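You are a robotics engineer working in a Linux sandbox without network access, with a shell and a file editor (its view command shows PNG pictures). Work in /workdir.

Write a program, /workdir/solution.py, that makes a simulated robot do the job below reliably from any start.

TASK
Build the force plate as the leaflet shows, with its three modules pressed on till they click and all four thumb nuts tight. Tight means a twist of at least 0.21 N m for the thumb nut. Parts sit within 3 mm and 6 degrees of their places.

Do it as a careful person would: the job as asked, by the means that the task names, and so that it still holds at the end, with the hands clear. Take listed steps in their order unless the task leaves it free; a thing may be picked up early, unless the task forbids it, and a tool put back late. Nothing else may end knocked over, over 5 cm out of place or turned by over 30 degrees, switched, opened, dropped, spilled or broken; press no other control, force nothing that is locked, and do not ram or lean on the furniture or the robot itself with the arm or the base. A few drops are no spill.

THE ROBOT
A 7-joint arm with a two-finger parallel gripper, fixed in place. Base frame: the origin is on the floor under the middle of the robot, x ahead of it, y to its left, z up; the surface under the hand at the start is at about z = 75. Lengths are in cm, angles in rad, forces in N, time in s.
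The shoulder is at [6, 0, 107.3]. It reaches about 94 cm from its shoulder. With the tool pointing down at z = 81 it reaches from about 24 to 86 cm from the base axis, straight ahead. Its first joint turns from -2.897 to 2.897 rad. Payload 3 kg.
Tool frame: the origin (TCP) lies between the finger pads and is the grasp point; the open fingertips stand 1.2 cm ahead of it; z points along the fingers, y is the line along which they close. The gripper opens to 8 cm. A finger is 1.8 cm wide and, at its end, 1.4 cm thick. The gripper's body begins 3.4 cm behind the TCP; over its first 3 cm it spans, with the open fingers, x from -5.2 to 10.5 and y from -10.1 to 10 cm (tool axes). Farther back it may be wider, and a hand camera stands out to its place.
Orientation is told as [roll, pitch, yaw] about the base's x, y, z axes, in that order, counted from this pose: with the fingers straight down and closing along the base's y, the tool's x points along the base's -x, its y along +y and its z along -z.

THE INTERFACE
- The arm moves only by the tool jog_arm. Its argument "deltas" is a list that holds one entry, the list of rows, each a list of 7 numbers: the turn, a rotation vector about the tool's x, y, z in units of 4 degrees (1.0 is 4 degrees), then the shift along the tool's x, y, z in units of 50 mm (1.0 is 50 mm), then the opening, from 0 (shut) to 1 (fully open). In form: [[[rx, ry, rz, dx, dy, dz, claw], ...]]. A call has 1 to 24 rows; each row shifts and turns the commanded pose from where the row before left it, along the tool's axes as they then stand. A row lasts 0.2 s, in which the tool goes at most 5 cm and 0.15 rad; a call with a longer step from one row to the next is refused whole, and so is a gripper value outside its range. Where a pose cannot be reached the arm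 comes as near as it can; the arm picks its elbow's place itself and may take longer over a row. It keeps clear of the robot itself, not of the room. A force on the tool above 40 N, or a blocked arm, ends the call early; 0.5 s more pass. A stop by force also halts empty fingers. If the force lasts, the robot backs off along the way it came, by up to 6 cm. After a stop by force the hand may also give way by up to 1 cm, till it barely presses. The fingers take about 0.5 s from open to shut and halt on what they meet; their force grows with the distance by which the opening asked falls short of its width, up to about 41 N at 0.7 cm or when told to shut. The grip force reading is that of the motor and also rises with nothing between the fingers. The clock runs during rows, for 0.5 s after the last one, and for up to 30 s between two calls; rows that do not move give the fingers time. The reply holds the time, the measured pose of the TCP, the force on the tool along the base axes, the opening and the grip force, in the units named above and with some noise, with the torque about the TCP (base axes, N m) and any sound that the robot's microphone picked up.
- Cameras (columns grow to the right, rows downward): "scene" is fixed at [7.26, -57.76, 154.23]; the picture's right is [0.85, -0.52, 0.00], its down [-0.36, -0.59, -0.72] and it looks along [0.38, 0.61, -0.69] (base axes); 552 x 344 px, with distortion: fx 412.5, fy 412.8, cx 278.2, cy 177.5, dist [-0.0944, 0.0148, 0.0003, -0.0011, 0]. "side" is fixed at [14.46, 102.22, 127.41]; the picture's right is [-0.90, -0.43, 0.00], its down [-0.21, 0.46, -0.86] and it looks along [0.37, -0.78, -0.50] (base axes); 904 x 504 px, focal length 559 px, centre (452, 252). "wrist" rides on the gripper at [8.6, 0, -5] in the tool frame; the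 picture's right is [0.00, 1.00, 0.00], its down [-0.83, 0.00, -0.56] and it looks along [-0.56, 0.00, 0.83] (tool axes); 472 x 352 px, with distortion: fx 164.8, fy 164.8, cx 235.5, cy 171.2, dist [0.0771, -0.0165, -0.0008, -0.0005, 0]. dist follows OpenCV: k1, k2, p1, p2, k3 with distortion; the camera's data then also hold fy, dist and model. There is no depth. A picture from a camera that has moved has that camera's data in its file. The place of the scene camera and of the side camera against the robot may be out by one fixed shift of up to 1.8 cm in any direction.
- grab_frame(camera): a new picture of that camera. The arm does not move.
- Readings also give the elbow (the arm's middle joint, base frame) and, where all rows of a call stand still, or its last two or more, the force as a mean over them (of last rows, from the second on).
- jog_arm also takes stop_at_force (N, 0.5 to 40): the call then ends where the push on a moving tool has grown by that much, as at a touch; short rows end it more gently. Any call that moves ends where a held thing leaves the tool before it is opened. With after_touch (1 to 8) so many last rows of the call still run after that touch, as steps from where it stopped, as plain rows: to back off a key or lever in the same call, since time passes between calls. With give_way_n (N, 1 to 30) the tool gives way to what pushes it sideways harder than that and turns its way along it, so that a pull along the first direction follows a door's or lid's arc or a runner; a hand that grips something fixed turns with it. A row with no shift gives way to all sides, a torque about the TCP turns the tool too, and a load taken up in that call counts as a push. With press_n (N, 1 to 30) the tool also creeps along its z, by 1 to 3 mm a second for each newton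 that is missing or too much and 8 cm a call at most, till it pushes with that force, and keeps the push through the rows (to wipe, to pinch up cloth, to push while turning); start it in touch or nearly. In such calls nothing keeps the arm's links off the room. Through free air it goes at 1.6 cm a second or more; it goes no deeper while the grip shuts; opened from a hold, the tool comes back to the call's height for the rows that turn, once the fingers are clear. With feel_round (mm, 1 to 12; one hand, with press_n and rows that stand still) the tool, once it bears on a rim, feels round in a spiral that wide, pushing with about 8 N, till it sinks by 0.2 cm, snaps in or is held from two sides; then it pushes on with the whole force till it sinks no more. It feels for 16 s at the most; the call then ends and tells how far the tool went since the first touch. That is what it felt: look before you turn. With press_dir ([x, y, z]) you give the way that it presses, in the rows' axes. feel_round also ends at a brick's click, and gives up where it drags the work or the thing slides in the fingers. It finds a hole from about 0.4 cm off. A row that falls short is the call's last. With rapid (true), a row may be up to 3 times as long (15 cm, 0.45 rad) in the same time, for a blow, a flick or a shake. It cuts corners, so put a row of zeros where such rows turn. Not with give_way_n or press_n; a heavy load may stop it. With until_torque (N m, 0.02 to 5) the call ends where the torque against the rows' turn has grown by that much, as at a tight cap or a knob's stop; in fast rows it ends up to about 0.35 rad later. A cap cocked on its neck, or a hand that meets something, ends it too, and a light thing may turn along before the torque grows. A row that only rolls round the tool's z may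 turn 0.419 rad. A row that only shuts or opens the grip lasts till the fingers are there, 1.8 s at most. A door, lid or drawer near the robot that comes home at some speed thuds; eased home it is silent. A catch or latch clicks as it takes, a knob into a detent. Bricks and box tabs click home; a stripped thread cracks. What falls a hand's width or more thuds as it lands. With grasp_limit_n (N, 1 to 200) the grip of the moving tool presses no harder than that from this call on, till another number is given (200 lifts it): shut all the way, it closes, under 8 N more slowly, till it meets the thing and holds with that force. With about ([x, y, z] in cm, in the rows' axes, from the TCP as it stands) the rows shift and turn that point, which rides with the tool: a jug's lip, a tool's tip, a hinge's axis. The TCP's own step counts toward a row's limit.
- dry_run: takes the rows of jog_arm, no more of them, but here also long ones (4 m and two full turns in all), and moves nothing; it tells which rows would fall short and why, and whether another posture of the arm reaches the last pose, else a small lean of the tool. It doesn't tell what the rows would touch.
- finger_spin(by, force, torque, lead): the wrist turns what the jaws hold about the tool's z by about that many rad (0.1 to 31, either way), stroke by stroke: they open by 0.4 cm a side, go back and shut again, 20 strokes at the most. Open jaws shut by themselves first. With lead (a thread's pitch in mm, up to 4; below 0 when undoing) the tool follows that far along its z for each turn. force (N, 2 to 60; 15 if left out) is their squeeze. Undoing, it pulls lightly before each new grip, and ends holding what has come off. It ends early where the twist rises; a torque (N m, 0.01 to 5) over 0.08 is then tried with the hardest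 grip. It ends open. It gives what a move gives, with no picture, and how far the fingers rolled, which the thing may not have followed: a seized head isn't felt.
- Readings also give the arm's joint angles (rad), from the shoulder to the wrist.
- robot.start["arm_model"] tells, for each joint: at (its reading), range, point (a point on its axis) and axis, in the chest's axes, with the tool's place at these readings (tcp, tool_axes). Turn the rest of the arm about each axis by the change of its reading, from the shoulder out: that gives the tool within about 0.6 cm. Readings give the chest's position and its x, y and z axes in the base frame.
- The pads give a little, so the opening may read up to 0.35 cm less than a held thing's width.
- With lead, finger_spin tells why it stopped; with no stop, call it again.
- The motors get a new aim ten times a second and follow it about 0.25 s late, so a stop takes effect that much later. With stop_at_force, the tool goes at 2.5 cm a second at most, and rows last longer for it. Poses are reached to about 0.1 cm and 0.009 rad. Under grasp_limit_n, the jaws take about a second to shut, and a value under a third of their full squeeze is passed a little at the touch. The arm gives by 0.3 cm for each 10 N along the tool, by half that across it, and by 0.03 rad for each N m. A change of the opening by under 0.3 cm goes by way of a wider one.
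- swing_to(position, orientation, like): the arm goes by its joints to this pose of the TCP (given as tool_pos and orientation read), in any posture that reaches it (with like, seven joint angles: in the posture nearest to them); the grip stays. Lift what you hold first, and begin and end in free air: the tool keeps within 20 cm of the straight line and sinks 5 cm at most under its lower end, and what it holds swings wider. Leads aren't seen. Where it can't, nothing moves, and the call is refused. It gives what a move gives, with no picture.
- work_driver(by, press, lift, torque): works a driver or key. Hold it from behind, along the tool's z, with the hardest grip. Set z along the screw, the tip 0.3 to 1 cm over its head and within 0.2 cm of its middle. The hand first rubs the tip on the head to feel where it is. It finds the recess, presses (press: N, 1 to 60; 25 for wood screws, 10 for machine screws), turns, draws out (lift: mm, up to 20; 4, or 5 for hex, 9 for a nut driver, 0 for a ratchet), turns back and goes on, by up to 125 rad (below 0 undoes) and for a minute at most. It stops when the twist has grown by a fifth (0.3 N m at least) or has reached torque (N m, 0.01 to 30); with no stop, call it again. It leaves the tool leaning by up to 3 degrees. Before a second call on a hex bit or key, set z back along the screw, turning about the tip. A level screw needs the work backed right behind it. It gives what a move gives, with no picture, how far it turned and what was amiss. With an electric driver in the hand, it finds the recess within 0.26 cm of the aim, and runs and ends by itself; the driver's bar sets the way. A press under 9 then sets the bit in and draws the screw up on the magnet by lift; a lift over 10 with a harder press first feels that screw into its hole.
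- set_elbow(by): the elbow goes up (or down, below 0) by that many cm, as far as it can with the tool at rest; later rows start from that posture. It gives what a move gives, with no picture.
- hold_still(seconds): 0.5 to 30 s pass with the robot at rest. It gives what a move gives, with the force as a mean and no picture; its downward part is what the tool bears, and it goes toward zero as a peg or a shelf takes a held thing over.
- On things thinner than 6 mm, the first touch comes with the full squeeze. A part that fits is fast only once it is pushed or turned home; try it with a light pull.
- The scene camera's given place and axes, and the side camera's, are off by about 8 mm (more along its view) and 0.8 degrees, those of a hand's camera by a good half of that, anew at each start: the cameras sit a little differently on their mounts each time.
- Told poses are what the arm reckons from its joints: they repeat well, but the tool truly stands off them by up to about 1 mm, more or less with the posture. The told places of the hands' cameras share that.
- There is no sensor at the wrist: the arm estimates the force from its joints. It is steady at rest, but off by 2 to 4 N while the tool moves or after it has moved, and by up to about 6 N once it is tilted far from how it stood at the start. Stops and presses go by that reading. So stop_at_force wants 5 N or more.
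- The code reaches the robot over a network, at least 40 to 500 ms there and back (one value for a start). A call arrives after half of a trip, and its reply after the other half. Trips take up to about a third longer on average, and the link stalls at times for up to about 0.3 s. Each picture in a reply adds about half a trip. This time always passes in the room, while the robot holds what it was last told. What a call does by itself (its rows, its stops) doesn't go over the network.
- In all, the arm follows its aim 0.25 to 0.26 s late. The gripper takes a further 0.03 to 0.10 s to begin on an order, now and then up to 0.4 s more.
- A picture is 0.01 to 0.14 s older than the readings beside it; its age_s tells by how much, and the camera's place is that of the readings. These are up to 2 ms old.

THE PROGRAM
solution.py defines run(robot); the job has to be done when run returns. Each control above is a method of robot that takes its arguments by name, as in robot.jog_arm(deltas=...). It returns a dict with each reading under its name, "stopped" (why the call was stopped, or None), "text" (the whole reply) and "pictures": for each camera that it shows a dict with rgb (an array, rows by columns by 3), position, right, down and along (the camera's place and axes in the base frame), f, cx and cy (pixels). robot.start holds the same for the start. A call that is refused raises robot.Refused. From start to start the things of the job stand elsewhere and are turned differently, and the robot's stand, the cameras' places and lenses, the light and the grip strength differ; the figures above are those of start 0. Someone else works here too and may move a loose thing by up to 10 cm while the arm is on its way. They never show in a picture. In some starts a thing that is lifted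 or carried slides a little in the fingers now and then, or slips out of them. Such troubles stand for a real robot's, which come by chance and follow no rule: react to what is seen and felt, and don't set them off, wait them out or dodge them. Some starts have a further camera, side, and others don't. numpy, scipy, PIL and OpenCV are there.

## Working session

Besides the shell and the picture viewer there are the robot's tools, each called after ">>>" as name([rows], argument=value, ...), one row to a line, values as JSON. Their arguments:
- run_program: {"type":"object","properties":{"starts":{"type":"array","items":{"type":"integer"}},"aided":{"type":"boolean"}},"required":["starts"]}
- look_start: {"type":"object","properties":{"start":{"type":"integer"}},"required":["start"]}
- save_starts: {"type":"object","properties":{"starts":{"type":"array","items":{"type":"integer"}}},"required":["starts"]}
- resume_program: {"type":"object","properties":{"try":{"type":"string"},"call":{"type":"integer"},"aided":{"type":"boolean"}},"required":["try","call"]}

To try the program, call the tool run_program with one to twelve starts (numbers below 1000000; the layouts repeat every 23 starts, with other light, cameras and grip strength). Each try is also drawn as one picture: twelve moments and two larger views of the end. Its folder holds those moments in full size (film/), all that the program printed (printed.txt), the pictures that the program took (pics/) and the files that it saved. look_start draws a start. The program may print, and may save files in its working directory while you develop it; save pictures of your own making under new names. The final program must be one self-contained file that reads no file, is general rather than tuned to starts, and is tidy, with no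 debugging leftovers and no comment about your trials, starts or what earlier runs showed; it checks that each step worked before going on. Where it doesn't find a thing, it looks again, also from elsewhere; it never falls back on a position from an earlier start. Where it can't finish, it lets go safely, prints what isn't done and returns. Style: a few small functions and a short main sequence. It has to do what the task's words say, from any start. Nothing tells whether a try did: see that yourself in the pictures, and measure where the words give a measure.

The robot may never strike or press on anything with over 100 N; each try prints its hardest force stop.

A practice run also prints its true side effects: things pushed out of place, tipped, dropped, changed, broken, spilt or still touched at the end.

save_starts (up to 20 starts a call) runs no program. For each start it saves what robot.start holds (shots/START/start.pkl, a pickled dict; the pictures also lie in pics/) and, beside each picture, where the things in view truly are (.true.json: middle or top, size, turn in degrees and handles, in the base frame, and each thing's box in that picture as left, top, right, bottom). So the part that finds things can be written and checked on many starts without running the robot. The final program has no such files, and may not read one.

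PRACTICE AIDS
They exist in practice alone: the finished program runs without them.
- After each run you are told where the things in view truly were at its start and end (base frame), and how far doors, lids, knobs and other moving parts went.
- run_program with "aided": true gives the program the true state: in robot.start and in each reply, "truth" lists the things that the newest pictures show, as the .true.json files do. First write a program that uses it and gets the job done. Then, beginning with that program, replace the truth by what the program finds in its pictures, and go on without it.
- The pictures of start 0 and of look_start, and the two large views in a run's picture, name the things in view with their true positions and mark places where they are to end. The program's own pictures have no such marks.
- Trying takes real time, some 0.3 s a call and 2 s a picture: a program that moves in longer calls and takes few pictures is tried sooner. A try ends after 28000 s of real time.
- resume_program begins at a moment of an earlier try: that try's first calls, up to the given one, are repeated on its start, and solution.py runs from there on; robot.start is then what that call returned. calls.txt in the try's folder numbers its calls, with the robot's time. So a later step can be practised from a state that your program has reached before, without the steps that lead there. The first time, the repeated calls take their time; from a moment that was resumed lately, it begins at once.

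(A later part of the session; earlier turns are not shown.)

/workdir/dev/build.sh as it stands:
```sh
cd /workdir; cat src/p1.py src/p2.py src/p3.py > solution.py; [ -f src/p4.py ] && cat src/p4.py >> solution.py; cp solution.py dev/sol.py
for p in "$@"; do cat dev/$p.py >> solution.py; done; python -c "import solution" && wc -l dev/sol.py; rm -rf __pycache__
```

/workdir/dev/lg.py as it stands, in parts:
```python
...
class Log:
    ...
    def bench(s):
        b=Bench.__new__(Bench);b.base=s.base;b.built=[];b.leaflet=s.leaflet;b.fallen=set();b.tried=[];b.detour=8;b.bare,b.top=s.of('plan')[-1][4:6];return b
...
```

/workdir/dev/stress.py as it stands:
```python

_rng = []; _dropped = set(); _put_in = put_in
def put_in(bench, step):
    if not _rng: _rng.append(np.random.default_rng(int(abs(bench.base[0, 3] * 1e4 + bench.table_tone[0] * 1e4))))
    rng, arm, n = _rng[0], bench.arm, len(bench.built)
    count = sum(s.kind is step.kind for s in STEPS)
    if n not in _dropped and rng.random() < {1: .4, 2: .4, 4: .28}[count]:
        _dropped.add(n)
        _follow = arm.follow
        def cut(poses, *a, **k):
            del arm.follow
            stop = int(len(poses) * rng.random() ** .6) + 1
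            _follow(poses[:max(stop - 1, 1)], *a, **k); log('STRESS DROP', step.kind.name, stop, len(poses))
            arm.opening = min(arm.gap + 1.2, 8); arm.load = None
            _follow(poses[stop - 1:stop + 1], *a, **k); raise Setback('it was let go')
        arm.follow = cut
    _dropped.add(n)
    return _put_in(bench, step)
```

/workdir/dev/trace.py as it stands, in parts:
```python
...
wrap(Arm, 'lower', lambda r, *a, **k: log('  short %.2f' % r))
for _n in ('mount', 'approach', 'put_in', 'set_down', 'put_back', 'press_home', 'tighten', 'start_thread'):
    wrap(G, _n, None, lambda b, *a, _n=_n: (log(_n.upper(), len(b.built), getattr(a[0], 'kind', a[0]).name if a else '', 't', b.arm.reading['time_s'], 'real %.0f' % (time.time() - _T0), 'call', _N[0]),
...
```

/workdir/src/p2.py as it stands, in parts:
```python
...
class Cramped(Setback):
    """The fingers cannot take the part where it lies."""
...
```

```bash
cd /workdir; cat src/p4.py
```

```text
def approach(bench, kind, view, pose, goal):
    """Bring the open hand over a part and look again: (grasp, whether it leads straight to the goal)."""
    for _ in range(2):
        for grasp, direct in plan(bench, kind, view, pose, goal)[:30]:
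            bench.arm.opening = grasp.opening
            if bench.travel(shift(z=4.5) @ grasp.tool, [grasp.tool]):
                break
        else:
            raise Cramped("it is out of reach")
        close = bench.picture()
        former, pose = pose, (refit if kind is DECK else fit)([view, close], kind, pose, kind.play)[1]
        if overlap(close, kind, pose) < 0.5 and fit([close], kind, pose, [0.03] * 6, reaches=(2,))[0] < 0.45:
            if any(norm(former[:3, 3] - point) < 1 for point in bench.unseen):
                return grasp, direct
            bench.unseen.append(former[:3, 3])
            raise Moved("it is not seen where it was")
        if norm(swing(former[:3, 2], pose[:3, 2])) < 4:
            break
    grasp.tool[:3, 3] = apply(pose @ inv(former), grasp.tool[:3, 3])
    return grasp, direct


def take(arm, grasp):
    if arm.lower(grasp.tool, 10) > 0.5:
        raise Cramped("something is in the way of the fingers")
    if arm.set_opening(0) or not -0.4 < arm.gap - grasp.width < 0.8:
        arm.set_opening(grasp.opening)
        arm.follow([grasp.tool, shift(z=4.5) @ grasp.tool], speed=6)
        raise Cramped("the fingers did not get a good hold")
    x, _, z = step_between(arm.tool, grasp.tool)[:3]
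    grasp.held = shift(x, 0, z) @ grasp.held
    arm.load = grasp
    arm.rise(5, speed=6)


def shove(bench, kind, view, pose):
    """Gently push a part that cannot be taken where it lies into the open."""
    arm = bench.arm
    arm.opening = 0
    for start, end in shoves(bench, kind, view, pose)[:20]:
        if bench.travel(shift(z=4.5) @ start, [start, end]):
            if arm.lower(start, 8) < 0.5:
                arm.follow([end], speed=2.5, stop_at_force=10)
            return arm.rise(5)


def in_hand(view, grasp):
    """The pose of the held part in the tool's frame. It may have slid down, and the deck may sag."""
    kind, expected = grasp.kind, view.tool @ grasp.held
    play = (1, 1, 1, 5, 5, 3) if kind is DECK else (0.05, 0.05, 0.3, 0.3, 0.3, 0.3)
    support, pose = max((fit([view], kind, shift(z=-slide) @ expected, play) for slide in (0, 0.5)), key=FIRST)
    if support < 0.25:
        raise Setback("it does not sit well in the fingers")
    if kind is not DECK:
        slide = (expected - pose)[2, 3]
        pose = shift(z=-slide * (slide > 0.25 and support > 0.8 and not kind.slender)) @ expected
    return inv(view.tool) @ pose


def carry(bench, targets, height):
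    """Bring the held part to this height above the first of the targets in reach, and tell which that is."""
    for _, target in targets:
        goal = target @ inv(bench.arm.load.held)
        if bench.travel(shift(z=height) @ goal, [goal]):
            return target
    raise Setback("its place is out of reach")


def set_down(bench):
    """Set the held part down on a free spot, so that it can be taken in a better way."""
    arm, grasp = bench.arm, bench.arm.load
    target = carry(bench, resting_poses(bench, grasp, bench.free_spot(), bench.solids()), 3)
    arm.lower(target @ inv(grasp.held), 7, speed=1.5)
    arm.release()
    bench.detour += DETOUR


def put_back(bench):
    """Set down what is held, on a free spot or where it came from, and bring the hand up."""
    arm = bench.arm
    if arm.load and arm.load.kind is not DECK:
        with suppress(Setback):
            set_down(bench)
    if grasp := arm.load:
        bench.travel(shift(z=4.5) @ grasp.tool)
        arm.lower(shift(z=grasp.tool[2, 3] - arm.aim[2, 3]) @ arm.aim, 8)
    arm.release()
    arm.rise(max(CRUISE - arm.aim[2, 3], 0))


def line_up(bench, host, seat):
    """Hold the part just above its seat, going by a picture of both; the tool's pose when it is home."""
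    grasp, view = bench.arm.load, bench.picture()
    grasp.held = in_hand(view, grasp)
    hidden = grasp.kind is DECK
    place = bench.base if hidden else bench.locate(view, host, [(grasp.kind, view.tool @ grasp.held)])
    goal = place @ seat @ inv(grasp.held)
    bench.arm.follow([shift(z=grasp.kind.entry + 0.4) @ goal], speed=5)
    return goal


def work_in(arm, kind, goal):
    """Lower the held part, feeling for its seat where it catches; how far it stays short of the goal."""
    short = arm.lower(goal, 7, speed=1.5)
    if short > 0.15:
        short = arm.press(9) - goal[2, 3]
    if short > (0.15 if kind.thread else 0.4 if kind.clicks else 0.25):
        short = arm.press(10, feel_round=4) - goal[2, 3]
    if kind is DECK and short < 1:
        rocking = np.sin(np.outer(np.linspace(0, 2 * np.pi, 25), (2, 3, 0, 0, 0, 4))) * (0.15, 0.15, 0, 0, 0, 0.8)
        short = arm.press(8, np.diff(rocking, axis=0)) - goal[2, 3]
    if kind.clicks and short < kind.entry - 0.25:
        short = arm.press(24) - goal[2, 3]
    if kind.fenced and short < 0.25:
        arm.follow([shift(*(goal - arm.aim)[:2, 3] / 2) @ arm.aim])
    return short


def start_thread(bench):
    """Give the held nut its first part of a turn, so that it stays on its stud."""
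    arm, solids = bench.arm, bench.solids()
    nut = shift(*(arm.aim @ arm.load.held)[:3, 3])
    poses = [nut @ shift(z=THREAD_PITCH * angle / 360) @ turn(z=angle) @ inv(nut) @ arm.aim
             for angle in range(-8, -190, -8)]
    arm.follow([arm.aim, *takewhile(lambda tool: bench.pose_cost(tool, 3.8, solids) < BARRED, poses)])


def put_in(bench, step):
    """Set the held part on its seat and let go of it."""
    arm, kind = bench.arm, step.kind
    targets = landings(bench, arm.load, bench.place_of(step) @ shift(z=kind.thread), bench.solids())
    seat = inv(bench.base @ HOSTS[step.host]) @ carry(bench, targets, kind.entry + 2.5)
    arm.sounds = ""
    for _ in range(3):
        short = work_in(arm, kind, line_up(bench, step.host, seat))
        if short < (0.7 if kind.slender else 0.25) or "snap" in arm.sounds:
            if kind.thread:
                start_thread(bench)
            return arm.release()
        arm.rise(max(kind.entry + 2.5 - short, 1))
    raise Setback("it would not go in")


def standing_proud(bench, step, nearby=False):
    """How far above its seat the part is seen to sit, at its highest corner; infinite if it is not there."""
    kind, slack = step.kind, 0.03 if step.kind.round or step.kind.clicks else 0.3
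    for stay in (nearby and kind is not DECK, False):
        pose = bench.place_of(step)
        if view := bench.picture() if stay else bench.look_at(pose[:3, 3], bench.arm.other_twist, 19, oblique=True):
            pose = bench.locate(view, step.host, [(kind, pose)]) @ step.seat
            support, found = max((fit([view], kind, pose @ shift(z=z), (slack, slack, 0.5, 0.7, 0.7, 3),
                                      others=bench.assembly(), reaches=(4, 3, 2)) for z in (0, 0.4, 0.8)), key=FIRST)
            errors = apply(inv(pose) @ found, kind.corners) - kind.corners
            *aside, height = errors.mean(0)
            patch = view.label(kind.colour)[view.cover(kind.shape[:1], found)]
            present = support > 0.45 and (patch == 3).sum() > 0.18 * (patch > 0).sum()
            if present and norm(aside) < (0.24 if kind.fenced else 0.3) and height > -0.35:
                return errors[:, 2].max() if kind is DECK else height
    return np.inf


def press_home(bench, step):
    """Press a part into its seat with the shut fingers."""
    arm, solids = bench.arm, bench.solids()
    top = bench.place_of(step) @ shift(z=step.kind.corners[:, 2].max() + 1.2)
    tools = [top @ turn(z=yaw) @ DOWN for yaw in range(0, 360, 15)]
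    tool = min(tools, key=lambda pose: bench.pose_cost(pose, 0, solids))
    arm.opening = 0
    if bench.travel(shift(z=2) @ tool, [tool]):
        arm.lower(tool, 7)
        arm.press(28 if step.kind.clicks else 10)
        arm.rise(5)
    arm.set_opening(8)


def tighten(bench, step):
    """Screw a nut down, stroke by stroke, till it resists three times running."""
    def over(twist, height=1.9):
        return from_polar(azimuth, radius, z + height, twist)

    arm, solids = bench.arm, bench.solids()
    azimuth, radius, z = to_polar(bench.place_of(step))[:3]
    twists = np.arange(TWISTS[0], TWISTS[1] + 1, 15)
    free = twists[[bench.pose_cost(over(twist), 3.8, solids) < BARRED for twist in twists]]
    stroke = max(np.split(free, np.flatnonzero(np.diff(free) > 15) + 1), key=len)
    arm.opening = 3.8
    if len(stroke) < 3 or not bench.travel(over(stroke[-1], 5)) or arm.lower(over(stroke[-1]), 10) > 0.4:
        raise Setback("the hand cannot get round it")
    turns_left, stops, resisted = step.kind.thread / THREAD_PITCH, 0, False
    while turns_left > -1.5 and stops < 3:
        if arm.twist < stroke[0] + 90:
            arm.twist_to(stroke[-1])
        start = arm.twist
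        arm.follow([over(start)], speed=6)
        arm.set_opening(0)
        if abs(arm.gap - step.kind.grips[0][3]) > 0.3:
            arm.release()
            raise Setback("it has left its stud")
        stopped = arm.twist_to(stroke[0], THREAD_PITCH, 16, until_torque=TIGHT + 0.05)
        turns_left -= max(start - arm.twist, 20) / 360
        stops = stops * (start - arm.twist < 75) + 1 if stopped and turns_left < 2 else 0
        resisted |= stops > 0
        arm.set_opening(3.8)
    arm.rise(4)
    if not resisted:
        raise Setback("it turns without getting tight")


def make_fast(bench, step):
    """Check that a part has been put in, and click or screw it home."""
    kind = step.kind
    height = standing_proud(bench, step, nearby=True)
    loose = kind.thread or kind.clicks and "snap" not in bench.arm.sounds or kind.slender and height > 0.25
    if loose and height < np.inf:
        (tighten if kind.thread else press_home)(bench, step)
        height = standing_proud(bench, step, nearby=True)
    if height > (0.6 if kind.clicks and "snap" in bench.arm.sounds else 0.4 if kind in (DECK, PINE) else 0.25):
        raise Setback("it stands proud of its seat" if height < np.inf else "it is not seen in its place")


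def is_on_seat(kind, pose, goal):
    x, y, z = (inv(goal) @ pose)[:3, 3]
    return pose[2, 2] > 0.99 and np.hypot(x, y) < (0.15 if kind.fenced else 0.3) and z < kind.perch


def fetch(bench, step, view, pose):
    """Take a part and put it in; False if it had to be set down on the way, to be taken anew."""
    grasp, direct = approach(bench, step.kind, view, pose, bench.place_of(step))
    bench.tried.append(grasp.tool)
    take(bench.arm, grasp)
    if direct:
        put_in(bench, step)
    else:
        set_down(bench)
    return direct


def mount(bench, step):
    """Do one step of the leaflet, beginning anew whenever something goes wrong."""
    arm, kind = bench.arm, step.kind
    bench.detour, bench.tried, bench.unseen, balks = DETOUR, [], [], 0
    for attempt in range(20):
        try:
            over_seat = attempt and norm((arm.tool - bench.place_of(step))[:2, 3]) < 3 and not arm.load
            if attempt:
                put_back(bench)
                bench.places_to_look(kind).insert(0, np.r_[arm.tool[:2, 3], TABLE])
            if bench.base_lost or kind is DECK:
                bench.find_base()
            if over_seat and standing_proud(bench, step) < kind.perch:
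                bench.hints[kind].pop(0)
                return make_fast(bench, step)
            view, pose = bench.find(kind)
            if balks > 1:
                balks = 0
                shove(bench, kind, view, pose)
            elif is_on_seat(kind, pose, bench.place_of(step)) or fetch(bench, step, view, pose):
                return make_fast(bench, step)
        except Setback as trouble:
            print(f"{kind.name}: {trouble}; trying again")
            balks = balks + 1 if isinstance(trouble, Cramped) else 0
            if not isinstance(trouble, Moved):
                bench.fallen.add(kind)
    raise Setback(f"the {kind.name} could not be put in place")


def run(robot):
    bench = Bench(robot)
    try:
        bench.survey()
        for step in STEPS:
            mount(bench, step)
            bench.built.append(step)
        print("The force plate is built.")
    except (Setback, Missing, robot.Refused) as trouble:
        print(f"Stopped: {trouble}. Not done:", ", ".join(step.kind.name for step in STEPS[len(bench.built):]))
    with suppress(Setback):
        put_back(bench)
```

```bash
cd /workdir; cat src/p2.py; cat src/p3.py
```

```text
# ---------------------------------------------------------------- planning

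SHOULDER = np.array([6.0, 0.0, 107.3])
DOWN = turn(y=180)
CRUISE = TABLE + 14             # the least height at which the empty hand travels
SKYLINE = TABLE + 5.2           # no loose part stands higher
LEANS = range(-30, 51, 10)      # how far the hand can lean over the table, about its closing line
TWISTS = (-90, 180)             # the easy range of the hand's heading against the arm's
DETOUR = 8                      # the cost of setting a part down to take it anew, the first time
BARRED = 1000                   # the cost of a pose that must not be taken


def to_polar(tool):
    """Azimuth, radius and height about the shoulder, twist, and two angles of lean."""
    spoke = tool[:2, 3] - SHOULDER[:2]
    local = turn(z=-heading(spoke)) @ tool
    lean = swing((0, 0, -1), local[:3, 2])
    twist = heading(-(turn(*-lean) @ local)[:, 0])
    return np.array([heading(spoke), norm(spoke), tool[2, 3], (twist + 135) % 360 - 135, *lean[:2]])


def from_polar(azimuth, radius, z, twist=0.0, lean_x=0.0, lean_y=0.0):
    place = shift(*SHOULDER[:2]) @ turn(z=azimuth) @ shift(radius, 0, z)
    return place @ turn(lean_x, lean_y) @ turn(z=twist) @ DOWN


@lru_cache(maxsize=None)
def hand_boxes(gap):
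    """Centres and half sizes of boxes round the fingers (the first six), gripper, camera and wrist."""
    spans = [((-0.9, side * gap / 2, back), (0.9, side * (gap / 2 + thickness), front))
             for back, front, thickness in ((-0.6, 1.2, 1.4), (-1.5, -0.6, 2.0), (-3.4, -1.5, 2.6))
             for side in (-1, 1)]
    spans += [((-2.1, -10.1, -6), (2.1, 10.1, -3.4)), ((-3.1, -10.3, -10), (3.1, 10.3, -6)),
              ((-5.3, -1.7, -7.8), (-2, 1.7, -4.4)), ((7.4, -1.8, -7), (10.3, 1.8, -4.6)),
              ((2, -1.8, -10.5), (11, 1.8, -6)), ((-4.6, -4.6, -16), (4.6, 4.6, -10)),
              ((-6.5, -6.5, -29), (6.5, 6.5, -15))]
    return np.mean(spans, axis=1), np.ptp(spans, axis=1) / 2


def distances(points, pose, boxes):
    """How far each point is from the nearest of the boxes; below zero if it is inside."""
    beyond = abs(apply(inv(pose), points)[:, None] - boxes[0]) - boxes[1]
    return (norm(beyond.clip(0), axis=2) + beyond.max(2).clip(None, 0)).min(1)


def lows(pose, boxes):
    """The height of each box's lowest corner."""
    return apply(pose, boxes[0])[:, 2] - boxes[1] @ abs(pose[2, :3])


def headroom(pose, boxes, solids):
    """How far the boxes are above the loose parts, and above the solid points under or beside them."""
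    reach = norm(boxes[1] @ abs(pose[:2, :3].T), axis=1) + 2
    near = norm((solids[:, None] - apply(pose, boxes[0]))[..., :2], axis=2) < reach
    return (lows(pose, boxes) - (solids[:, 2:] * near).max(0, initial=SKYLINE)).min()


def tip_height(tool, opening):
    return tool[2, 3] - abs(tool[2, :3]) @ (0.9, opening / 2 + 1, 1.2)


def crowding(clutter, tool, opening):
    """The cost of bringing the hand down to this pose among loose things."""
    room = np.min([distances(clutter, shift(z=z) @ tool, hand_boxes(opening)) for z in (0, 1.5)], axis=0)
    lack = np.sort((0.7 - room).clip(0) ** 2)
    return lack.sum() + 8 * lack[-4:].sum()


def strain(tool):
    """The cost of a pose that stretches or folds the arm, or winds the wrist up."""
    line = apply(tool, (0, 0, -20.7)) - SHOULDER
    along = line @ tool[:3, 2]
    wrist = along, np.sqrt(line @ line - along ** 2) - 8.8
    stretch, wound = norm(wrist), abs(to_polar(tool)[3] - np.mean(TWISTS))
    if not 21 < stretch < 71.6 or wound > 162:
        return BARRED
    bend = heading(wrist) - 12 - np.degrees(np.arccos((stretch ** 2 + 39.3 ** 2 - 32.7 ** 2) / (78.6 * stretch)))
    return (0.3 * max(stretch - 68, 0) ** 2 + 0.1 * max(28 - stretch, 0) ** 2
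            + 0.005 * max(5 - bend, 0) ** 2 + (wound / 140) ** 6 + BARRED * (bend < -28))


def droop(tool):
    """The cost of a lean that may bring the end of the forearm down on the work."""
    return 1.5 * max(norm(to_polar(tool)[4:] - (0, 10)) - 48, 0)


def surface(shape, pose):
    """Points on the tops of the prisms, at most about 1 cm apart."""
    points = []
    for prism in (prism for prism in shape if not prism.mark):
        if prism.smooth:
            points.append(prism.corners[:prism.sides:2])
        else:
            low, high = prism.corners.min(0), prism.corners.max(0)
            xs, ys = (np.linspace(low[k], high[k], int(high[k] - low[k]) + 2) for k in (0, 1))
            points.append(list(product(xs, ys, [high[2]])))
    return apply(pose, np.vstack(points))


@dataclass
class Grasp:
    kind: Kind
    tool: np.ndarray            # where the tool takes the part
    held: np.ndarray            # the part's pose in the tool's frame
    width: float
    opening: float
    cost: float


def is_upright(kind, pose):
    return pose[2, 2] > (0.5 if kind is DECK else 0.9)


def closing_lines(kind, pose):
    """(cost, point, direction, width) for each way of closing the fingers on a part at this pose."""
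    if is_upright(kind, pose):
        return [(0.3 * rank, apply(pose, (x, 0, z)), (pose @ spin @ turn(z=line))[:3, 0], width)
                for rank, (x, z, line, width) in enumerate(kind.grips) for spin in kind.spins]
    lines = []
    for axis in (1, 2) if kind.round else (0, 1, 2):
        point, width = kind.bounds[0][0], np.ptp(kind.corners[:, axis])
        if kind.slender and axis == 1:
            point, width = (0, 0, kind.grips[0][1]), kind.grips[0][3]
        ways = [(pose @ spin)[:3, axis] for spin in kind.spins] if pose[2, 2] < -0.9 else np.outer((1, -1), pose[:3, axis])
        if abs(pose[2, axis]) < 0.6 and width < 6:
            lines += [(3 * kind.round * (axis == 2), apply(pose, point), way, width) for way in ways]
    return lines


def grasps(kind, pose, floor):
    """The ways to take a part that rests at this pose on a surface of this height, plainest first.

    A lean about the closing line stays in the grip. A skew across it, a yaw, or a place to one
    side of the part is taken up by the part as the fingers shut.
    """
    def cost(line, lean, skew, yaw, room, side):
        return line[0] + 0.08 * abs(lean) + 0.8 * abs(skew) + 0.25 * abs(yaw) + 1.5 * (1.6 - room) + 6 * abs(side)

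    upright, top = is_upright(kind, pose), apply(pose, kind.corners)[:, 2].max()
    sides = (0,) if kind.slender and upright else (0, -1, 1)
    yaws = (0, -22, 22, -44, 44) if kind.slender and abs(pose[2, 2]) < 0.5 else (0,)
    styles = [style for line in closing_lines(kind, pose)
              for style in product([line], LEANS, range(-24, 25, 4), yaws if line[3] < 2 else (0,), (1.6, 0.8), sides)]
    for style in sorted(styles, key=lambda style: cost(*style)):
        (_, point, line, width), lean, skew, yaw, room, side = style
        square, across = np.eye(4), unit(np.cross(pose[:3, 2] if upright else (0, 0, 1), line))
        square[:3, :3] = np.transpose([across, line, np.cross(across, line)])
        tool, yawed = (shift(*point) @ turn(z=angle) @ square @ turn(y=lean) for angle in (0, yaw))
        needed = width + room + 0.04 * abs(skew) + 0.05 * abs(yaw)
        aslant, opening = yawed @ shift(y=side * (8 - needed) / 2) @ turn(x=skew), 8.0 if side else needed
        lift = shift(z=max(floor + (0.15 if kind.slender else 0.3) - tip_height(aslant, opening), 0))
        bite = top - point[2] + 1.2 - lift[2, 3] - width / 2 * np.radians(abs(skew))
        if lift[2, 3] < (0.9 if upright else 1.3) and bite > 0.35:
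            yield Grasp(kind, lift @ aslant, inv(lift @ tool) @ pose, width, opening, cost(*style))


def route(start, goal, widest):
    """Tool poses from the start round the shoulder, within a radius, to the goal."""
    stops = np.repeat([to_polar(start), to_polar(goal)], 2, axis=0)
    stops[1:3, 1] = stops[1:3, 1].clip(None, widest)
    poses = []
    for a, b in zip(stops, stops[1:]):
        azimuth, radius, z, twist, *lean = b - a
        length = norm([np.radians(azimuth) * max(a[1], b[1]), radius, z])
        count = int(np.ceil(max(length / 4, norm([azimuth + twist, *lean]) / 7.5) - 0.05))
        poses += [from_polar(*state) for state in np.linspace(a, b, count + 1)[1:]]
    return [start, *poses[:-1], goal]


def arched(poses, heights):
    """The route in one arch: straight up, over these least heights, and straight down at its end."""
    z = np.r_[poses[0][2, 3], heights, poses[-1][2, 3]]
    z = np.minimum(np.maximum.accumulate(z), np.maximum.accumulate(z[::-1])[::-1])
    poses = [shift(z=height - pose[2, 3]) @ pose for pose, height in zip([poses[0], *poses, poses[-1]], z)]
    return [pose for last, pose in zip(poses, poses[1:]) if not np.allclose(last, pose)] or poses[-1:]


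# ---------------------------------------------------------------- moving

class Setback(Exception):
    """A step went wrong and may be tried again."""


class Moved(Setback):
    """Somebody has moved the part."""


class Cramped(Setback):
    """The fingers cannot take the part where it lies."""


class Missing(Exception):
    """A part is nowhere to be seen."""


class Arm:
    def __init__(self, robot):
        self.robot = robot
        self.reading = robot.start
        self.aim = self.tool        # the commanded pose, about which the tool hunts a little
        self.opening = 8.0
        self.load = None            # the grasp of what is in the hand
        self.sounds = ""

    @property
    def tool(self):
        rotation = Rotation.from_euler("xyz", self.reading["orientation"]).as_rotvec(degrees=True)
        return shift(*self.reading["tool_pos"]) @ turn(*rotation) @ DOWN

    @property
    def gap(self):
        return self.reading["finger_gap"]

    @property
    def twist(self):
        return to_polar(self.aim)[3]

    @property
    def other_twist(self):
        return self.twist + (90 if self.twist < np.mean(TWISTS) else -90)

    def rows(self, steps):
        return [[[float(value) for value in (*step[3:] / 4, *step[:3] / 5, self.opening / 8)] for step in steps]]

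    def jog(self, steps, **options):
        """Run steps in the tool's axes; tell why they were stopped, if they were."""
        for first in range(0, len(steps), 24):
            self.reading = self.robot.jog_arm(deltas=self.rows(steps[first:first + 24]), **options)
            self.sounds += str(self.reading.get("heard", ""))
            for step in steps[first:first + 24]:
                self.aim = self.aim @ nudge(step)
            error, stopped = step_between(self.aim, self.tool), self.reading["stopped"]
            astray = stopped or norm(error[:3]) > 0.25 or norm(error[3:]) > 1.5
            self.aim = self.tool if astray else self.aim @ nudge(0.25 * error)
            if self.load and (self.gap < self.load.width - 0.55 or "left the tool" in str(stopped)):
                self.load = None
                raise Setback("it slipped out of the fingers")
            if any(key.startswith("out of reach") for key in self.reading):
                raise Setback("the arm has come to the end of its reach")
            if stopped:
                break
        return stopped

    def take_posture(self, reading):
        """Go by the joints to the pose and the posture of an earlier reading."""
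        self.reading = self.robot.swing_to(position=reading["tool_pos"], orientation=reading["orientation"],
                                           like=reading["joint angles"])
        self.aim = self.tool

    def follow(self, poses, speed=24.0, **options):
        steps, start = [], self.aim
        for goal in poses:
            whole = step_between(start, goal)
            count = int(max(norm(whole[:3]) / (0.2 * speed), norm(whole[3:]) / 8.4)) + 1
            steps += [step_between(nudge(whole * k / count), nudge(whole * (k + 1) / count)) for k in range(count)]
            start = goal
        return self.jog(steps, **options)

    def can_follow(self, poses):
        poses = [self.aim] + poses[::-(len(poses) // 24 + 1)][::-1]
        steps = [step_between(a, b) for a, b in zip(poses, poses[1:])]
        return "would fall short" not in self.robot.dry_run(deltas=self.rows(steps))

    def rise(self, height, speed=10):
        self.follow([shift(z=height) @ self.aim], speed)

    def lower(self, goal, force, speed=2.5):
        """Go down to the goal unless something is in the way; how far it stayed short."""
        self.follow([goal], speed, stop_at_force=force)
        return self.tool[2, 3] - goal[2, 3]

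    def set_opening(self, opening):
        self.opening = min(opening, 8.0)
        return self.jog(np.zeros((1, 6)))

    def release(self):
        self.load = None
        self.set_opening(self.gap + 0.9)
        self.rise(5)

    def press(self, force, steps=np.zeros((4, 6)), **options):
        """Push straight down with this force, then take the push off; the tool's height at its deepest."""
        self.jog(steps, press_n=force, press_dir=(-self.tool[2, :3]).tolist(), **options)
        deepest = self.tool
        if not self.reading["stopped"]:
            self.rise(0.03 * force)
        self.aim[2, 3] = deepest[2, 3]
        return deepest[2, 3]

    def twist_to(self, twist, sink=0.0, stride=23.5, **options):
        """Roll about the tool's own axis, sinking by so much for each full turn."""
        angle = self.twist - twist
        count = int(abs(angle) / stride) + 1
        return self.jog(np.tile([0, 0, sink * angle / 360, 0, 0, angle], (count, 1)) / count, **options)


# ---------------------------------------------------------------- the bench

GRID = np.dstack([*np.mgrid[-110:110, -110:110], np.full((220, 220), TABLE)])
LOOKALIKES = {NUT: SENSOR, SENSOR: NUT, RING: RADIO, RADIO: RING}


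def cell(points):
    index = np.int32(np.round(points) + 110).clip(0, 219)
    return index[..., 0], index[..., 1]


class Bench:
    """What is known of the table and the things on it, and the ways to move and look about."""

    def __init__(self, robot):
        self.robot, self.arm = robot, Arm(robot)
        self.correction, self.table_tone = np.eye(4), None
        self.bare = np.zeros(GRID.shape[:2], np.uint8)
        self.top = np.zeros(GRID.shape[:2], np.uint8)
        self.leaflet = np.zeros((0, 3))
        self.base, self.base_lost = None, False
        self.home = None            # a pose high over the table and the reading there
        self.detour = DETOUR
        self.tried = []             # where the tool has already taken the part of this step
        self.unseen = []            # where it could not be seen from just above the grasp
        self.built = []             # the steps that are done
        self.fallen = set()         # the kinds of which a part may lie any way
        self.views, self.hints = [], {}

    def picture(self):
        picture = self.robot.grab_frame(camera="wrist")["pictures"]["wrist"]
        view = View(picture, self.arm.gap, self.correction, self.table_tone)
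        if self.base is not None:
            view.over_base = (abs(apply(inv(self.base), view.ground(..., TABLE + 1))) < BASE.size / 2 + 1.2).all(2)
< truncated lines 333-441 >
...tone
                self.home = self.home or (self.arm.tool, self.arm.reading)
        return views

    def survey(self):
        """Find the base and the leaflet, and learn how the camera sits."""
        for radius in (42, 50):
            views = self.sweep(radius)
            score, base = max((found for view in views for found in spot(view, BASE)),
                              key=FIRST, default=(0, None))
            if score > 0.6:
                break
        else:
            raise Setback("the base was not found")
        self.base = base
        self.place_leaflet(views)
        close = []
        for twist, side, lean in ((-80, 4, 0), (0, -4, 15), (90, 4, 0), (175, -4, 15)):
            yaw = to_polar(base)[0] + twist
            tool = shift(*base[:2, 3], CRUISE + 1) @ turn(z=yaw) @ shift(lean / 5 - 3, side) @ DOWN @ turn(y=lean)
            if self.pose_cost(tool, 8, self.solids()) < 5 and self.travel(tool):
                close.append(self.picture())
        showing = [view for view in close + views if overlap(view, BASE, base) > 0.6]
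        self.correction, self.base = calibrate(showing, right_way_round(showing, base))
        for view in views + close:
            view.correct(self.correction)
        self.place_leaflet(views)

    def place_leaflet(self, views):
        score, pose = find_leaflet(views, self.base[:3, 3])
        if score > 5000:
            sheet = apply(pose, list(product(np.linspace(0, 32, 17), np.linspace(-21, 21, 22), [0])))
            sides = sheet.reshape(17, 22, 3)[:, [0, -1]].reshape(-1, 3)
            stand = [sides - share * (sides - TABLE) * (0, 0, 1) for share in np.linspace(0, 1, 8)]
            self.leaflet = np.vstack([sheet] + stand)

    def scan(self, offset):
        """Look the whole table over from above."""
        self.views, self.hints = [], {}
        for radius, way in ((38, 1), (58, -1), (78, 1)):
            pitch = np.degrees(22 / radius)
            for azimuth in np.arange(offset * pitch - 140, 140, pitch)[::way]:
                point = from_polar(azimuth, radius, TABLE)[:3, 3]
                if self.top[cell(point)] and not self.under_leaflet(point):
                    self.views.append(self.look_at(point, height=25))
        self.views = [view for view in self.views if view]

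    def under_leaflet(self, point):
        raised = self.leaflet[self.leaflet[:, 2] > TABLE + 5]
        return norm((raised - point)[:, :2], axis=1).min(initial=9) < 1.1

    def is_loose(self, view, kind, pose):
        """Whether a part seen at this pose can be one that is still to be built in."""
        middle = apply(pose, kind.middle)
        taken = [apply(place, other.middle) for other, place in self.assembly()
                 if other in (kind, LOOKALIKES.get(kind))]
        if kind is PEG:
            taken += list(surface(BASE.shape[1:4], self.base))
        sight = unit(middle - view.camera[:3, 3])
        near = any(norm(np.cross(point - middle, sight)) < 1.3 for point in taken)
        return self.top[cell(middle)] and not self.under_leaflet(middle) and not near

    def places_to_look(self, kind):
        """Where the last scan showed something like this kind, likeliest first."""
        if kind not in self.hints:
            found = [item for view in self.views for item in self.identify(view, kind, 32)]
            self.hints[kind] = []
            for score, pose in sorted(found, key=FIRST, reverse=True):
                point = apply(pose, kind.middle)
                if score > 0.15 and all(norm(point - other) > 3 for other in self.hints[kind]):
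                    self.hints[kind].append(point)
            del self.hints[kind][7:]
        return self.hints[kind]

    def rivalry(self, view, kind, poses, radius=18):
        """For each pose, how well the part that looks like this kind fits there."""
        other = LOOKALIKES.get(kind)
        rivals = recognise(view, other, radius, self.floor, False) if other and poses else []
        return [max((score for score, place in rivals if norm(apply(place, other.middle) - middle) < 2.5), default=0)
                for middle in (apply(pose, kind.middle) for pose in poses)]

    def identify(self, view, kind, radius):
        """(score, pose) of the loose parts of this kind within a radius of the camera, best first."""
        found = [item for item in recognise(view, kind, radius, self.floor, kind in self.fallen)
                 if self.is_loose(view, kind, item[1])]
        rivals = self.rivalry(view, kind, [pose for _, pose in found], radius)
        return [item for item, rival in zip(found, rivals) if rival < max(item[0], 0.55)]

    def examine(self, kind, hint, rejected):
        """Look for a part round this point: (view from straight above it, pose), or None."""
        def promise(score, pose):
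            middle = apply(pose, kind.middle)
            return score - 0.01 * norm((middle - point)[:2]) + 0.4 * (score > 0.45 and self.floor(middle) > TABLE)

        def candidates(view):
            return [(score, pose) for score, pose in (self.identify(view, kind, 18) if view else [])
                    if score > 0.2 and all(norm((apply(pose, kind.middle) - other)[:2]) > 2 for other in rejected)]

        point, twist = hint, None
        for _ in range(4):
            view = self.look_at(point, twist)
            found = candidates(view)
            if view and not found and kind in self.fallen:
                found = candidates(self.look_at(point, oblique=True))
            if not found:
                return None
            score, pose = max(found, key=lambda item: promise(*item))
            aim, point = point, apply(pose, kind.middle)
            if norm((point - aim)[:2]) > 3:
                continue
            if kind in self.fallen:
                height = 20 if kind in (DECK, PINE) else 17
                views = [self.look_at(point, side, height, oblique=True) for side in np.linspace(*TWISTS, 4)]
                views = [view, *filter(None, views)]
                score, pose = study(views, kind, pose, self.floor(point))
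                score *= score > np.mean([self.rivalry(side, kind, [pose]) for side in views])
            if score > (0.2 if kind in self.fallen else 0.45):
                return view, pose
            if kind in self.fallen or twist is not None:
                rejected.append(point)
                if norm((point - hint)[:2]) < 3:
                    return None
                point = hint
            twist = self.arm.other_twist
        return None

    def find(self, kind):
        """Try the likely places, then look the table over anew, at last for a part that lies any way."""
        for offset in (None, 0.0, 0.5, 0.25):
            if offset:
                self.fallen.add(kind)
            if offset is not None:
                self.scan(offset)
            hints, rejected = self.places_to_look(kind), []
            while hints:
                if found := self.examine(kind, hints.pop(0), rejected):
                    return found
        raise Missing(f"no {kind.name} was found")

    def clutter(self, view, kind, pose):
        """Points on the tops of whatever stands round a part, with heights guessed from the colours."""
        height = np.zeros(view.open.shape, np.float32)
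        for colour, tall in HEIGHTS.items():
            height[view.shows(colour)] = tall
        known = np.any([view.cover(thing.shape, place) for thing, place in [(kind, pose), *self.assembly()]], axis=0)
        height = cv2.medianBlur(height * ~grown(known, 3), 5) * (self.inland(view.ground(..., TABLE)) > 1)
        points = view.ground(height > 0, TABLE + height[height > 0])
        middle = apply(pose, kind.middle)
        points = points[(norm(points - middle, axis=1) < 18) & (points[:, 2] > self.floor(middle) + 0.4)]
        return points[np.unique(np.round(points / 0.5), axis=0, return_index=True)[1]]

    def locate(self, view, host, in_front=()):
        """The pose of the base or the deck in a close view. The base is loose and may have crept."""
        others = [item for item in self.assembly() if item[0] is not host] + list(in_front)
        support, pose = refit([view], host, self.base @ HOSTS[host], (1, 1, 0.05, 0.1, 0.1, 4), others)
        if support < 0.3:
            self.base_lost = True
            raise Setback(f"the {host.name} is not where it was")
        base = pose @ inv(HOSTS[host])
        self.base = shift(*base[:2, 3], TABLE) @ turn(z=heading(base[:, 0]))
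        return pose

    def find_base(self):
        """Look at the whole base, which may have been moved."""
        def cover(base):
            return sum(overlap(view, kind, base @ HOSTS[kind]) for kind, _ in self.assembly() if kind in HOSTS)

        self.base_lost = False
        if view := self.look_at(self.base[:3, 3], self.arm.other_twist, height=24):
            self.base = climb(cover, self.base, BASE)[1]
            self.locate(view, BASE)

    def things_round(self, point):
        """Points over the patches near this point where the table is not bare, the base apart."""
        taken = cv2.morphologyEx(self.top & ~self.bare, cv2.MORPH_OPEN, np.ones((2, 2)))
        points = GRID[taken > 0] + (0, 0, 3)
        off_base = (abs(apply(inv(self.base), points)) > BASE.size / 2 + 3).any(1)
        return points[off_base & (norm(points - point, axis=1) < 20)]

    def free_spot(self):
        """The middle of the widest bare patch of table within easy reach, and the clutter round it."""
        room = cv2.distanceTransform(self.bare & self.top, cv2.DIST_L2, 3)
        room -= 0.5 * (abs(norm((GRID - SHOULDER)[..., :2], axis=2) - 58) - 10).clip(0)
        point = GRID.reshape(-1, 3)[room.argmax()]
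        return point, self.things_round(point)


# ---------------------------------------------------------------- building

def landings(bench, grasp, goal, solids):
    """(cost, pose) for each way in which the hand can bring the held part to its goal, best first."""
    if norm(swing(grasp.held[:3, 2], (0, 0, -1))) > grasp.kind.aslant:
        return []
    options, clutter, opening = [], bench.things_round(goal[:3, 3]), grasp.width + 0.8
    for spin in grasp.kind.spins:
        tool = goal @ spin @ inv(grasp.held)
        unwound = 0.02 * abs(to_polar(tool)[3] - TWISTS[1]) if grasp.kind.thread else 0
        cost = bench.pose_cost(tool, opening, solids) + crowding(clutter, tool, opening)
        options.append((cost + droop(tool) + unwound, goal @ spin))
    return sorted((item for item in options if item[0] < BARRED), key=FIRST)


def resting_poses(bench, grasp, free_spot, solids):
    """(cost, pose) for setting the held part down to take it anew: nearer upright, else head to the left."""
    kind, (point, clutter), options = grasp.kind, free_spot, []
    for lean in LEANS:
        hand = DOWN @ turn(y=lean)
        part = hand @ grasp.held
        topple = norm(kind.settling(part))
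        if topple > (2 if kind.slender and abs(part[2, 2]) > 0.5 else 12):
            continue
        lowest = min(kind.lowest(part), tip_height(hand, grasp.width) - 0.25)
        centred = shift(*-apply(part, kind.middle)[:2], -lowest) @ hand
        for yaw in range(0, 360, 30):
            tool = shift(*point) @ turn(z=yaw) @ centred
            pose = tool @ grasp.held
            if abs(pose[2, 2]) > 0.5 or 50 < (heading(pose[:, 2]) - heading(point - SHOULDER)) % 360 < 130:
                cost = bench.pose_cost(tool, grasp.opening, solids) + 0.3 * crowding(clutter, tool, grasp.opening)
                upset = (1 - pose[2, 2]) * (10 if kind.slender else 25)
                options.append((cost + droop(tool) + bench.detour + 0.3 * topple + upset, pose))
    return sorted((item for item in options if item[0] < BARRED), key=FIRST)


def plan(bench, kind, view, pose, goal):
    """(grasp, whether it leads straight to the goal) to try, best first."""
    clutter, solids, free_spot = bench.clutter(view, kind, pose), bench.solids(), bench.free_spot()
    middle, options, best, known = apply(pose, kind.middle), [], BARRED, {}
    for grasp in grasps(kind, pose, bench.floor(middle)):
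        if grasp.cost > best + 3:
            break
        if bench.inland(apply(grasp.tool @ grasp.held, kind.middle)) < min(bench.inland(middle) - 0.5, 4):
            continue
        openings = np.arange(grasp.opening, grasp.width, -2.6)
        grasp.cost += max(bench.pose_cost(grasp.tool, opening, solids) for opening in openings)
        grasp.cost += 5 * sum(norm((grasp.tool - tool) * (2, 2, 2, 1)) < 1.5 for tool in bench.tried)
        if grasp.cost >= min(best + 3, BARRED):
            continue
        grasp.cost += max(crowding(clutter, grasp.tool, opening) for opening in openings)
        if grasp.cost > best + 3:
            continue
        key = grasp.width, *np.round(grasp.held[:3, 2:] * (50, 4)).ravel()
        if key not in known:
            seats = landings(bench, grasp, goal, solids)
            detour = kind is not DECK and bench.detour < min([best - grasp.cost + 3, *map(FIRST, seats)])
            known[key] = (True, seats), (False, resting_poses(bench, grasp, free_spot, solids) if detour else [])
        for direct, targets in known[key]:
            if targets:
                options.append((grasp.cost + targets[0][0], grasp, direct))
                best = min(best, options[-1][0])
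    return [option[1:] for option in sorted(options, key=FIRST)]


def shoves(bench, kind, view, pose):
    """(start, end) of the ways for the shut fingers to push a part into the open, best first."""
    solids, clutter, middle = bench.solids(), bench.clutter(view, kind, pose), apply(pose, kind.middle)
    corners, floor, options = apply(pose, kind.corners), bench.floor(middle), []
    walls = np.vstack([clutter, solids[solids[:, 2] > floor + 0.3], bench.leaflet]) * (1, 1, 0) + middle * (0, 0, 1)
    for way in heading(pose[:, 1]) + np.arange(0, 360, 22.5):
        ahead = turn(z=way)[:3, 0]
        room = np.array([distances(walls - step * ahead, pose, kind.bounds) for step in (2, 4, 6)])
        end, start = middle + 6 * ahead, middle - (((middle - corners) @ ahead).max() + 2) * ahead
        outcome = (np.log1p((4 - room[-1]).clip(0).sum()) - 10 * room.min(initial=-0.2)
                   + 0.5 * max(15 - bench.inland(end), 0) + 0.1 * abs(to_polar(shift(*end))[1] - 58))
        for twist, lean, tip in product(range(0, 360, 90), (0, -20, 20), (floor + 0.35, corners[:, 2].max() - 0.6)):
            hand = turn(z=way + twist) @ DOWN @ turn(y=lean)
            tools = [shift(*(start + step * ahead)[:2], tip - tip_height(hand, 0)) @ hand for step in (0, 3.5, 7)]
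            cost = max(bench.pose_cost(tool, 0, solids) + crowding(clutter, tool, 0) for tool in tools)
            options.append((outcome + cost + 0.03 * abs(lean) + tip - floor, tools[::2]))
    return [tools for cost, tools in sorted(options, key=FIRST) if cost < BARRED]
```

```bash
cd /workdir; sed -n 34,146p src/p3.py; cat dev/s.sh dev/c.sh
```

```text
        view = View(picture, self.arm.gap, self.correction, self.table_tone)
        if self.base is not None:
            view.over_base = (abs(apply(inv(self.base), view.ground(..., TABLE + 1))) < BASE.size / 2 + 1.2).all(2)
        return view

    def place_of(self, step):
        return self.base @ HOSTS[step.host] @ step.seat

    def assembly(self):
        if self.base is None:
            return []
        return [(BASE, self.base)] + [(step.kind, self.place_of(step)) for step in self.built]

    def floor(self, point):
        """The height of the table, the base or the deck under this point."""
        return max([TABLE] + [apply(pose, kind.shape[0].corners)[0, 2] for kind, pose in self.assembly()
                              if kind in HOSTS and (abs(apply(inv(pose), point)) < kind.size / 2)[:2].all()])

    def inland(self, points):
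        """How far the points are from the table's edge."""
        return cv2.distanceTransform(self.top, cv2.DIST_L2, 3)[cell(points)]

    def pose_cost(self, tool, opening, solids):
        cost = strain(tool)
        if cost >= BARRED:
            return cost
        boxes = hand_boxes(opening)
        room = min(distances(self.leaflet, tool, boxes).min(initial=9) / 2 - 0.15,
                   distances(solids[solids[:, 2] > tool[2, 3] - 6], tool, boxes).min(initial=9),
                   lows(tool, boxes)[6:].min() - TABLE)
        return BARRED if room < 0.05 else cost + 6 * max(1 - room, 0) ** 3

    def solids(self):
        return np.vstack([np.zeros((0, 3))] + [surface(kind.shape, pose) for kind, pose in self.assembly()])

    def travel(self, goal, onward=()):
        """Go to the goal by a way that clears what stands tall; False if there is none. A load is carried low."""
        def bodies(tool):
            carried = [(tool @ load.held, load.kind.bounds)] if load else []
            return [(tool, hand_boxes(arm.gap if load else 8))] + carried

        def least_height(tool):
            return tool[2, 3] - min(headroom(*body, solids) for body in bodies(tool)) + (0.7 if load else 4)

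        def room(tool):
            return min(distances(self.leaflet, *body).min(initial=9) for body in bodies(tool))

        arm, load, solids = self.arm, self.arm.load, self.solids()
        needed = min(room(arm.tool) - 0.3, room(goal) - 0.3, 2.5)
        farthest = max(to_polar(arm.tool)[1], to_polar(goal)[1])
        for widest in [farthest] + [radius for radius in (64, 54, 44) if radius < farthest]:
            poses = route(arm.tool, goal, widest)
            heights = maximum_filter1d([least_height(pose) for pose in poses], 3)
            poses = arched(poses, heights if load else np.maximum(heights, [pose[2, 3] for pose in poses]).clip(CRUISE))
            if all(room(pose) > needed for pose in poses) and arm.can_follow(poses + list(onward)):
                if arm.follow(poses, speed=11 if load else 24):
                    raise Setback("the arm was stopped on its way")
                return True
        return False

    def straighten(self):
        """Take up the first posture again if the elbow has wandered to one side."""
        pose, reading = self.home
        if abs(self.arm.reading["joint angles"][2]) > 0.9 and self.travel(pose):
            with suppress(self.robot.Refused):
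                self.arm.take_posture(reading)

    def note_bare(self, view):
        """Enter in the map where this view shows the table to be bare."""
        points = GRID.reshape(-1, 3)
        pixels = np.float32(view.pixels(points)).reshape(*self.bare.shape, 2)
        bare, seen = (cv2.remap(cv2.medianBlur(np.uint8(mask), 3), pixels, None, cv2.INTER_NEAREST)
                      for mask in (view.shows("table"), view.open))
        rays = GRID - view.camera[:3, 3]
        seen = (seen > 0) & (norm(rays, axis=2) < -2.2 * rays[..., 2])
        self.bare[seen] = bare[seen]
        _, patches, sizes, _ = cv2.connectedComponentsWithStats(
            cv2.morphologyEx(self.bare, cv2.MORPH_OPEN, np.ones((3, 3))))
        if len(sizes) > 1:
            cells = np.argwhere(patches == 1 + sizes[1:, cv2.CC_STAT_AREA].argmax())
            cv2.fillConvexPoly(self.top, cv2.convexHull(np.int32(cells[:, ::-1])), 1)

    def look_at(self, point, twist=None, height=22.0, oblique=False):
        """A view of the point from above or from one side, with about this twist; None if out of reach."""
        twist, solids, options = self.arm.twist if twist is None else twist, self.solids(), []
        stances = product((0, 15), (12,)) if oblique else product((30, 15), (1, 7, 14))
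        for (lean, back), yaw in product(stances, range(0, 360, 20)):
            tool = turn(z=yaw) @ shift(-back) @ DOWN @ turn(y=lean) @ shift(*-CAMERA[:3, 3])
            tool = shift(point[0], point[1], max(TABLE, point[2] - 4) + height) @ tool
            detour = abs(to_polar(tool)[3] - twist) * (0.06 if oblique else 0.012)
            options.append((self.pose_cost(tool, 8, solids) + 0.3 * back - 0.03 * lean + detour, tool))
        self.arm.opening = 8.0
        self.straighten()
        for cost, tool in sorted(options, key=FIRST)[:12]:
            if cost < 20 and self.travel(tool):
                view = self.picture()
                self.note_bare(view)
                return view
        return None

    def sweep(self, radius):
        """Views from high over the near edge of the table, from its one end to the other."""
        eye, sight = (np.array(self.robot.start["pictures"]["scene"][key]) for key in ("position", "along"))
        middle, views = heading(eye + sight * (TABLE - eye[2]) / sight[2] - SHOULDER), []
        for azimuths in (np.arange(middle, 140, 22), np.arange(middle - 22, -140, -22)):
            for azimuth in azimuths:
                ahead = self.top[cell([from_polar(azimuth, reach, TABLE)[:3, 3] for reach in range(30, 90)])]
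                if views and ahead.sum() < 10 or not self.travel(from_polar(azimuth, radius, TABLE + 27)):
                    break
                views.append(self.picture())
                self.note_bare(views[-1])
                self.table_tone = views[0].table_tone
                self.home = self.home or (self.arm.tool, self.arm.reading)
# usage: s.sh run [from-pattern] [nlines] : event summary
grep -nE "^(MOUNT|PRINT|STUDY|PLAN|WORKED|PROUD|SCAN|SET_DOWN|FOUND|EXAMINE|PRESS_HOME|END)|ident|limit|left the|blocked" /workdir/runs/$1/out.txt | awk "/${2:-.}/{f=1} f" | head -${3:-400} | sed -E "s/, /,/g; s/ real [0-9]+//; s/ +/ /g; s/ T \[.*\] / /" | cut -c1-150
# usage: c.sh run firstline lastline : compact log
sed -n "$2,$3p" /workdir/runs/$1/out.txt | grep -v " dry  (" | sed -E "s/'(stop_at_force|press_n|until_torque|feel_round)': /\1=/g; s/stop_at_force/stop/; s/ q \[[^]]*\]//; s/ T \[[^]]*\]//; s/, /,/g; s/\] \[[^]]*\] F/] F/; s/\([0-9.]+s\)//; s/the tool went since the first touch/went/; s/it sank and bears again,or is held from two sides/SANK/; s/stopped in row/@/; s/ #[0-9]+ PIC /P/; s/ [0-9]+\.[0-9] \[/ [/; s/'stops so far[^}]*//; s/ +/ /g" | cut -c1-170
```

```bash
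cd /workdir; sed -i "s/for _n in ('mount', 'approach',/for _n in ('mount', 'shove', 'approach',/" dev/trace.py; bash dev/build.sh trace skip smoke
```

```text
1605 dev/sol.py
```

>>> run_program(starts=[84])

```text
start 84: the program ran to its end; ended at 174 s after 116 calls; force stops 0; side effects: none; picture: runs/031_start84/film.png
truly, at the start (base frame, cm): force plate base middle [42.4, 35.4, 77.6], turned -45.0 degrees; load ring middle [74.5, 33.9, 76.1], turned -88.0 degrees; load ring middle [83.5, 7.5, 76.1], turned -42.0 degrees; load ring middle [53.7, 44.9, 76.1], turned -68.0 degrees; load ring middle [64.1, 19.4, 76.1], turned -96.0 degrees; deck plate middle [21.8, 60.0, 78.1], turned -69.0 degrees; fence peg middle [34.3, 17.9, 76.8], turned -106.0 degrees; fence peg middle [49.8, 0.1, 76.8], turned -147.0 degrees; fence peg middle [57.9, 0.7, 76.8], turned 87.0 degrees; fence peg middle [70.7, 8.0, 76.8], turned -165.0 degrees; vibration sensor middle [67.9, 31.6, 77.1], turned -172.0 degrees; vibration sensor middle [80.2, 22.4, 77.1], turned 111.0 degrees; backing board middle [1.3, 65.9, 75.6], turned 49.0 degrees; pine test piece middle [14.2, 42.7, 77.2], turned -38.0 degrees; amplifier module middle [63.4, -5.8, 75.9], turned 64.0 degrees; battery module middle [74.8, -5.6, 76.5], turned -100.0 degrees
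truly, at the end (base frame, cm): force plate base middle [42.4, 35.4, 77.6], turned -45.0 degrees; load ring middle [33.4, 41.2, 77.3], turned -74.0 degrees; load ring middle [83.5, 7.5, 76.1], turned -42.0 degrees; load ring middle [53.7, 44.9, 76.1], turned -68.0 degrees; load ring middle [64.1, 19.4, 76.1], turned -96.0 degrees; deck plate middle [21.8, 60.0, 78.1], turned -69.0 degrees; fence peg middle [34.3, 17.9, 76.8], turned -106.0 degrees; fence peg middle [49.8, 0.1, 76.8], turned -147.0 degrees; fence peg middle [57.9, 0.7, 76.8], turned 87.0 degrees; fence peg middle [70.7, 8.0, 76.8], turned -165.0 degrees; vibration sensor middle [67.9, 31.6, 77.1], turned -172.0 degrees; vibration sensor middle [80.2, 22.4, 77.1], turned 111.0 degrees; backing board middle [1.3, 65.9, 75.6], turned 49.0 degrees; pine test piece middle [14.2, 42.7, 77.2], turned -38.0 degrees; amplifier module middle [43.8, 36.8, 77.1], turned 135.0 degrees; battery module middle [74.8, -5.6, 76.5], turned -100.0 degrees
The force plate is built.
```

```bash
cd /workdir; cat >> dev/stress.py <<'EOF'

_approach = approach; _balk = {}
def approach(bench, kind, *a):
    n = len(bench.built)
    if n in _stressed and n not in _balk: _balk[n] = 2 * (_rng[0].random() < .2)
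    if _balk.get(n):
        _balk[n] -= 1; raise Cramped('STRESS BALK')
    return _approach(bench, kind, *a)
EOF
sed -i "s/_rng = \[\]; _dropped = set();/_rng = []; _dropped = set(); _stressed = set();/; s/        _follow = arm.follow$/        _follow = arm.follow; _stressed.add(n)/" dev/stress.py; bash dev/build.sh trace skip stress
```

```text
1605 dev/sol.py
```

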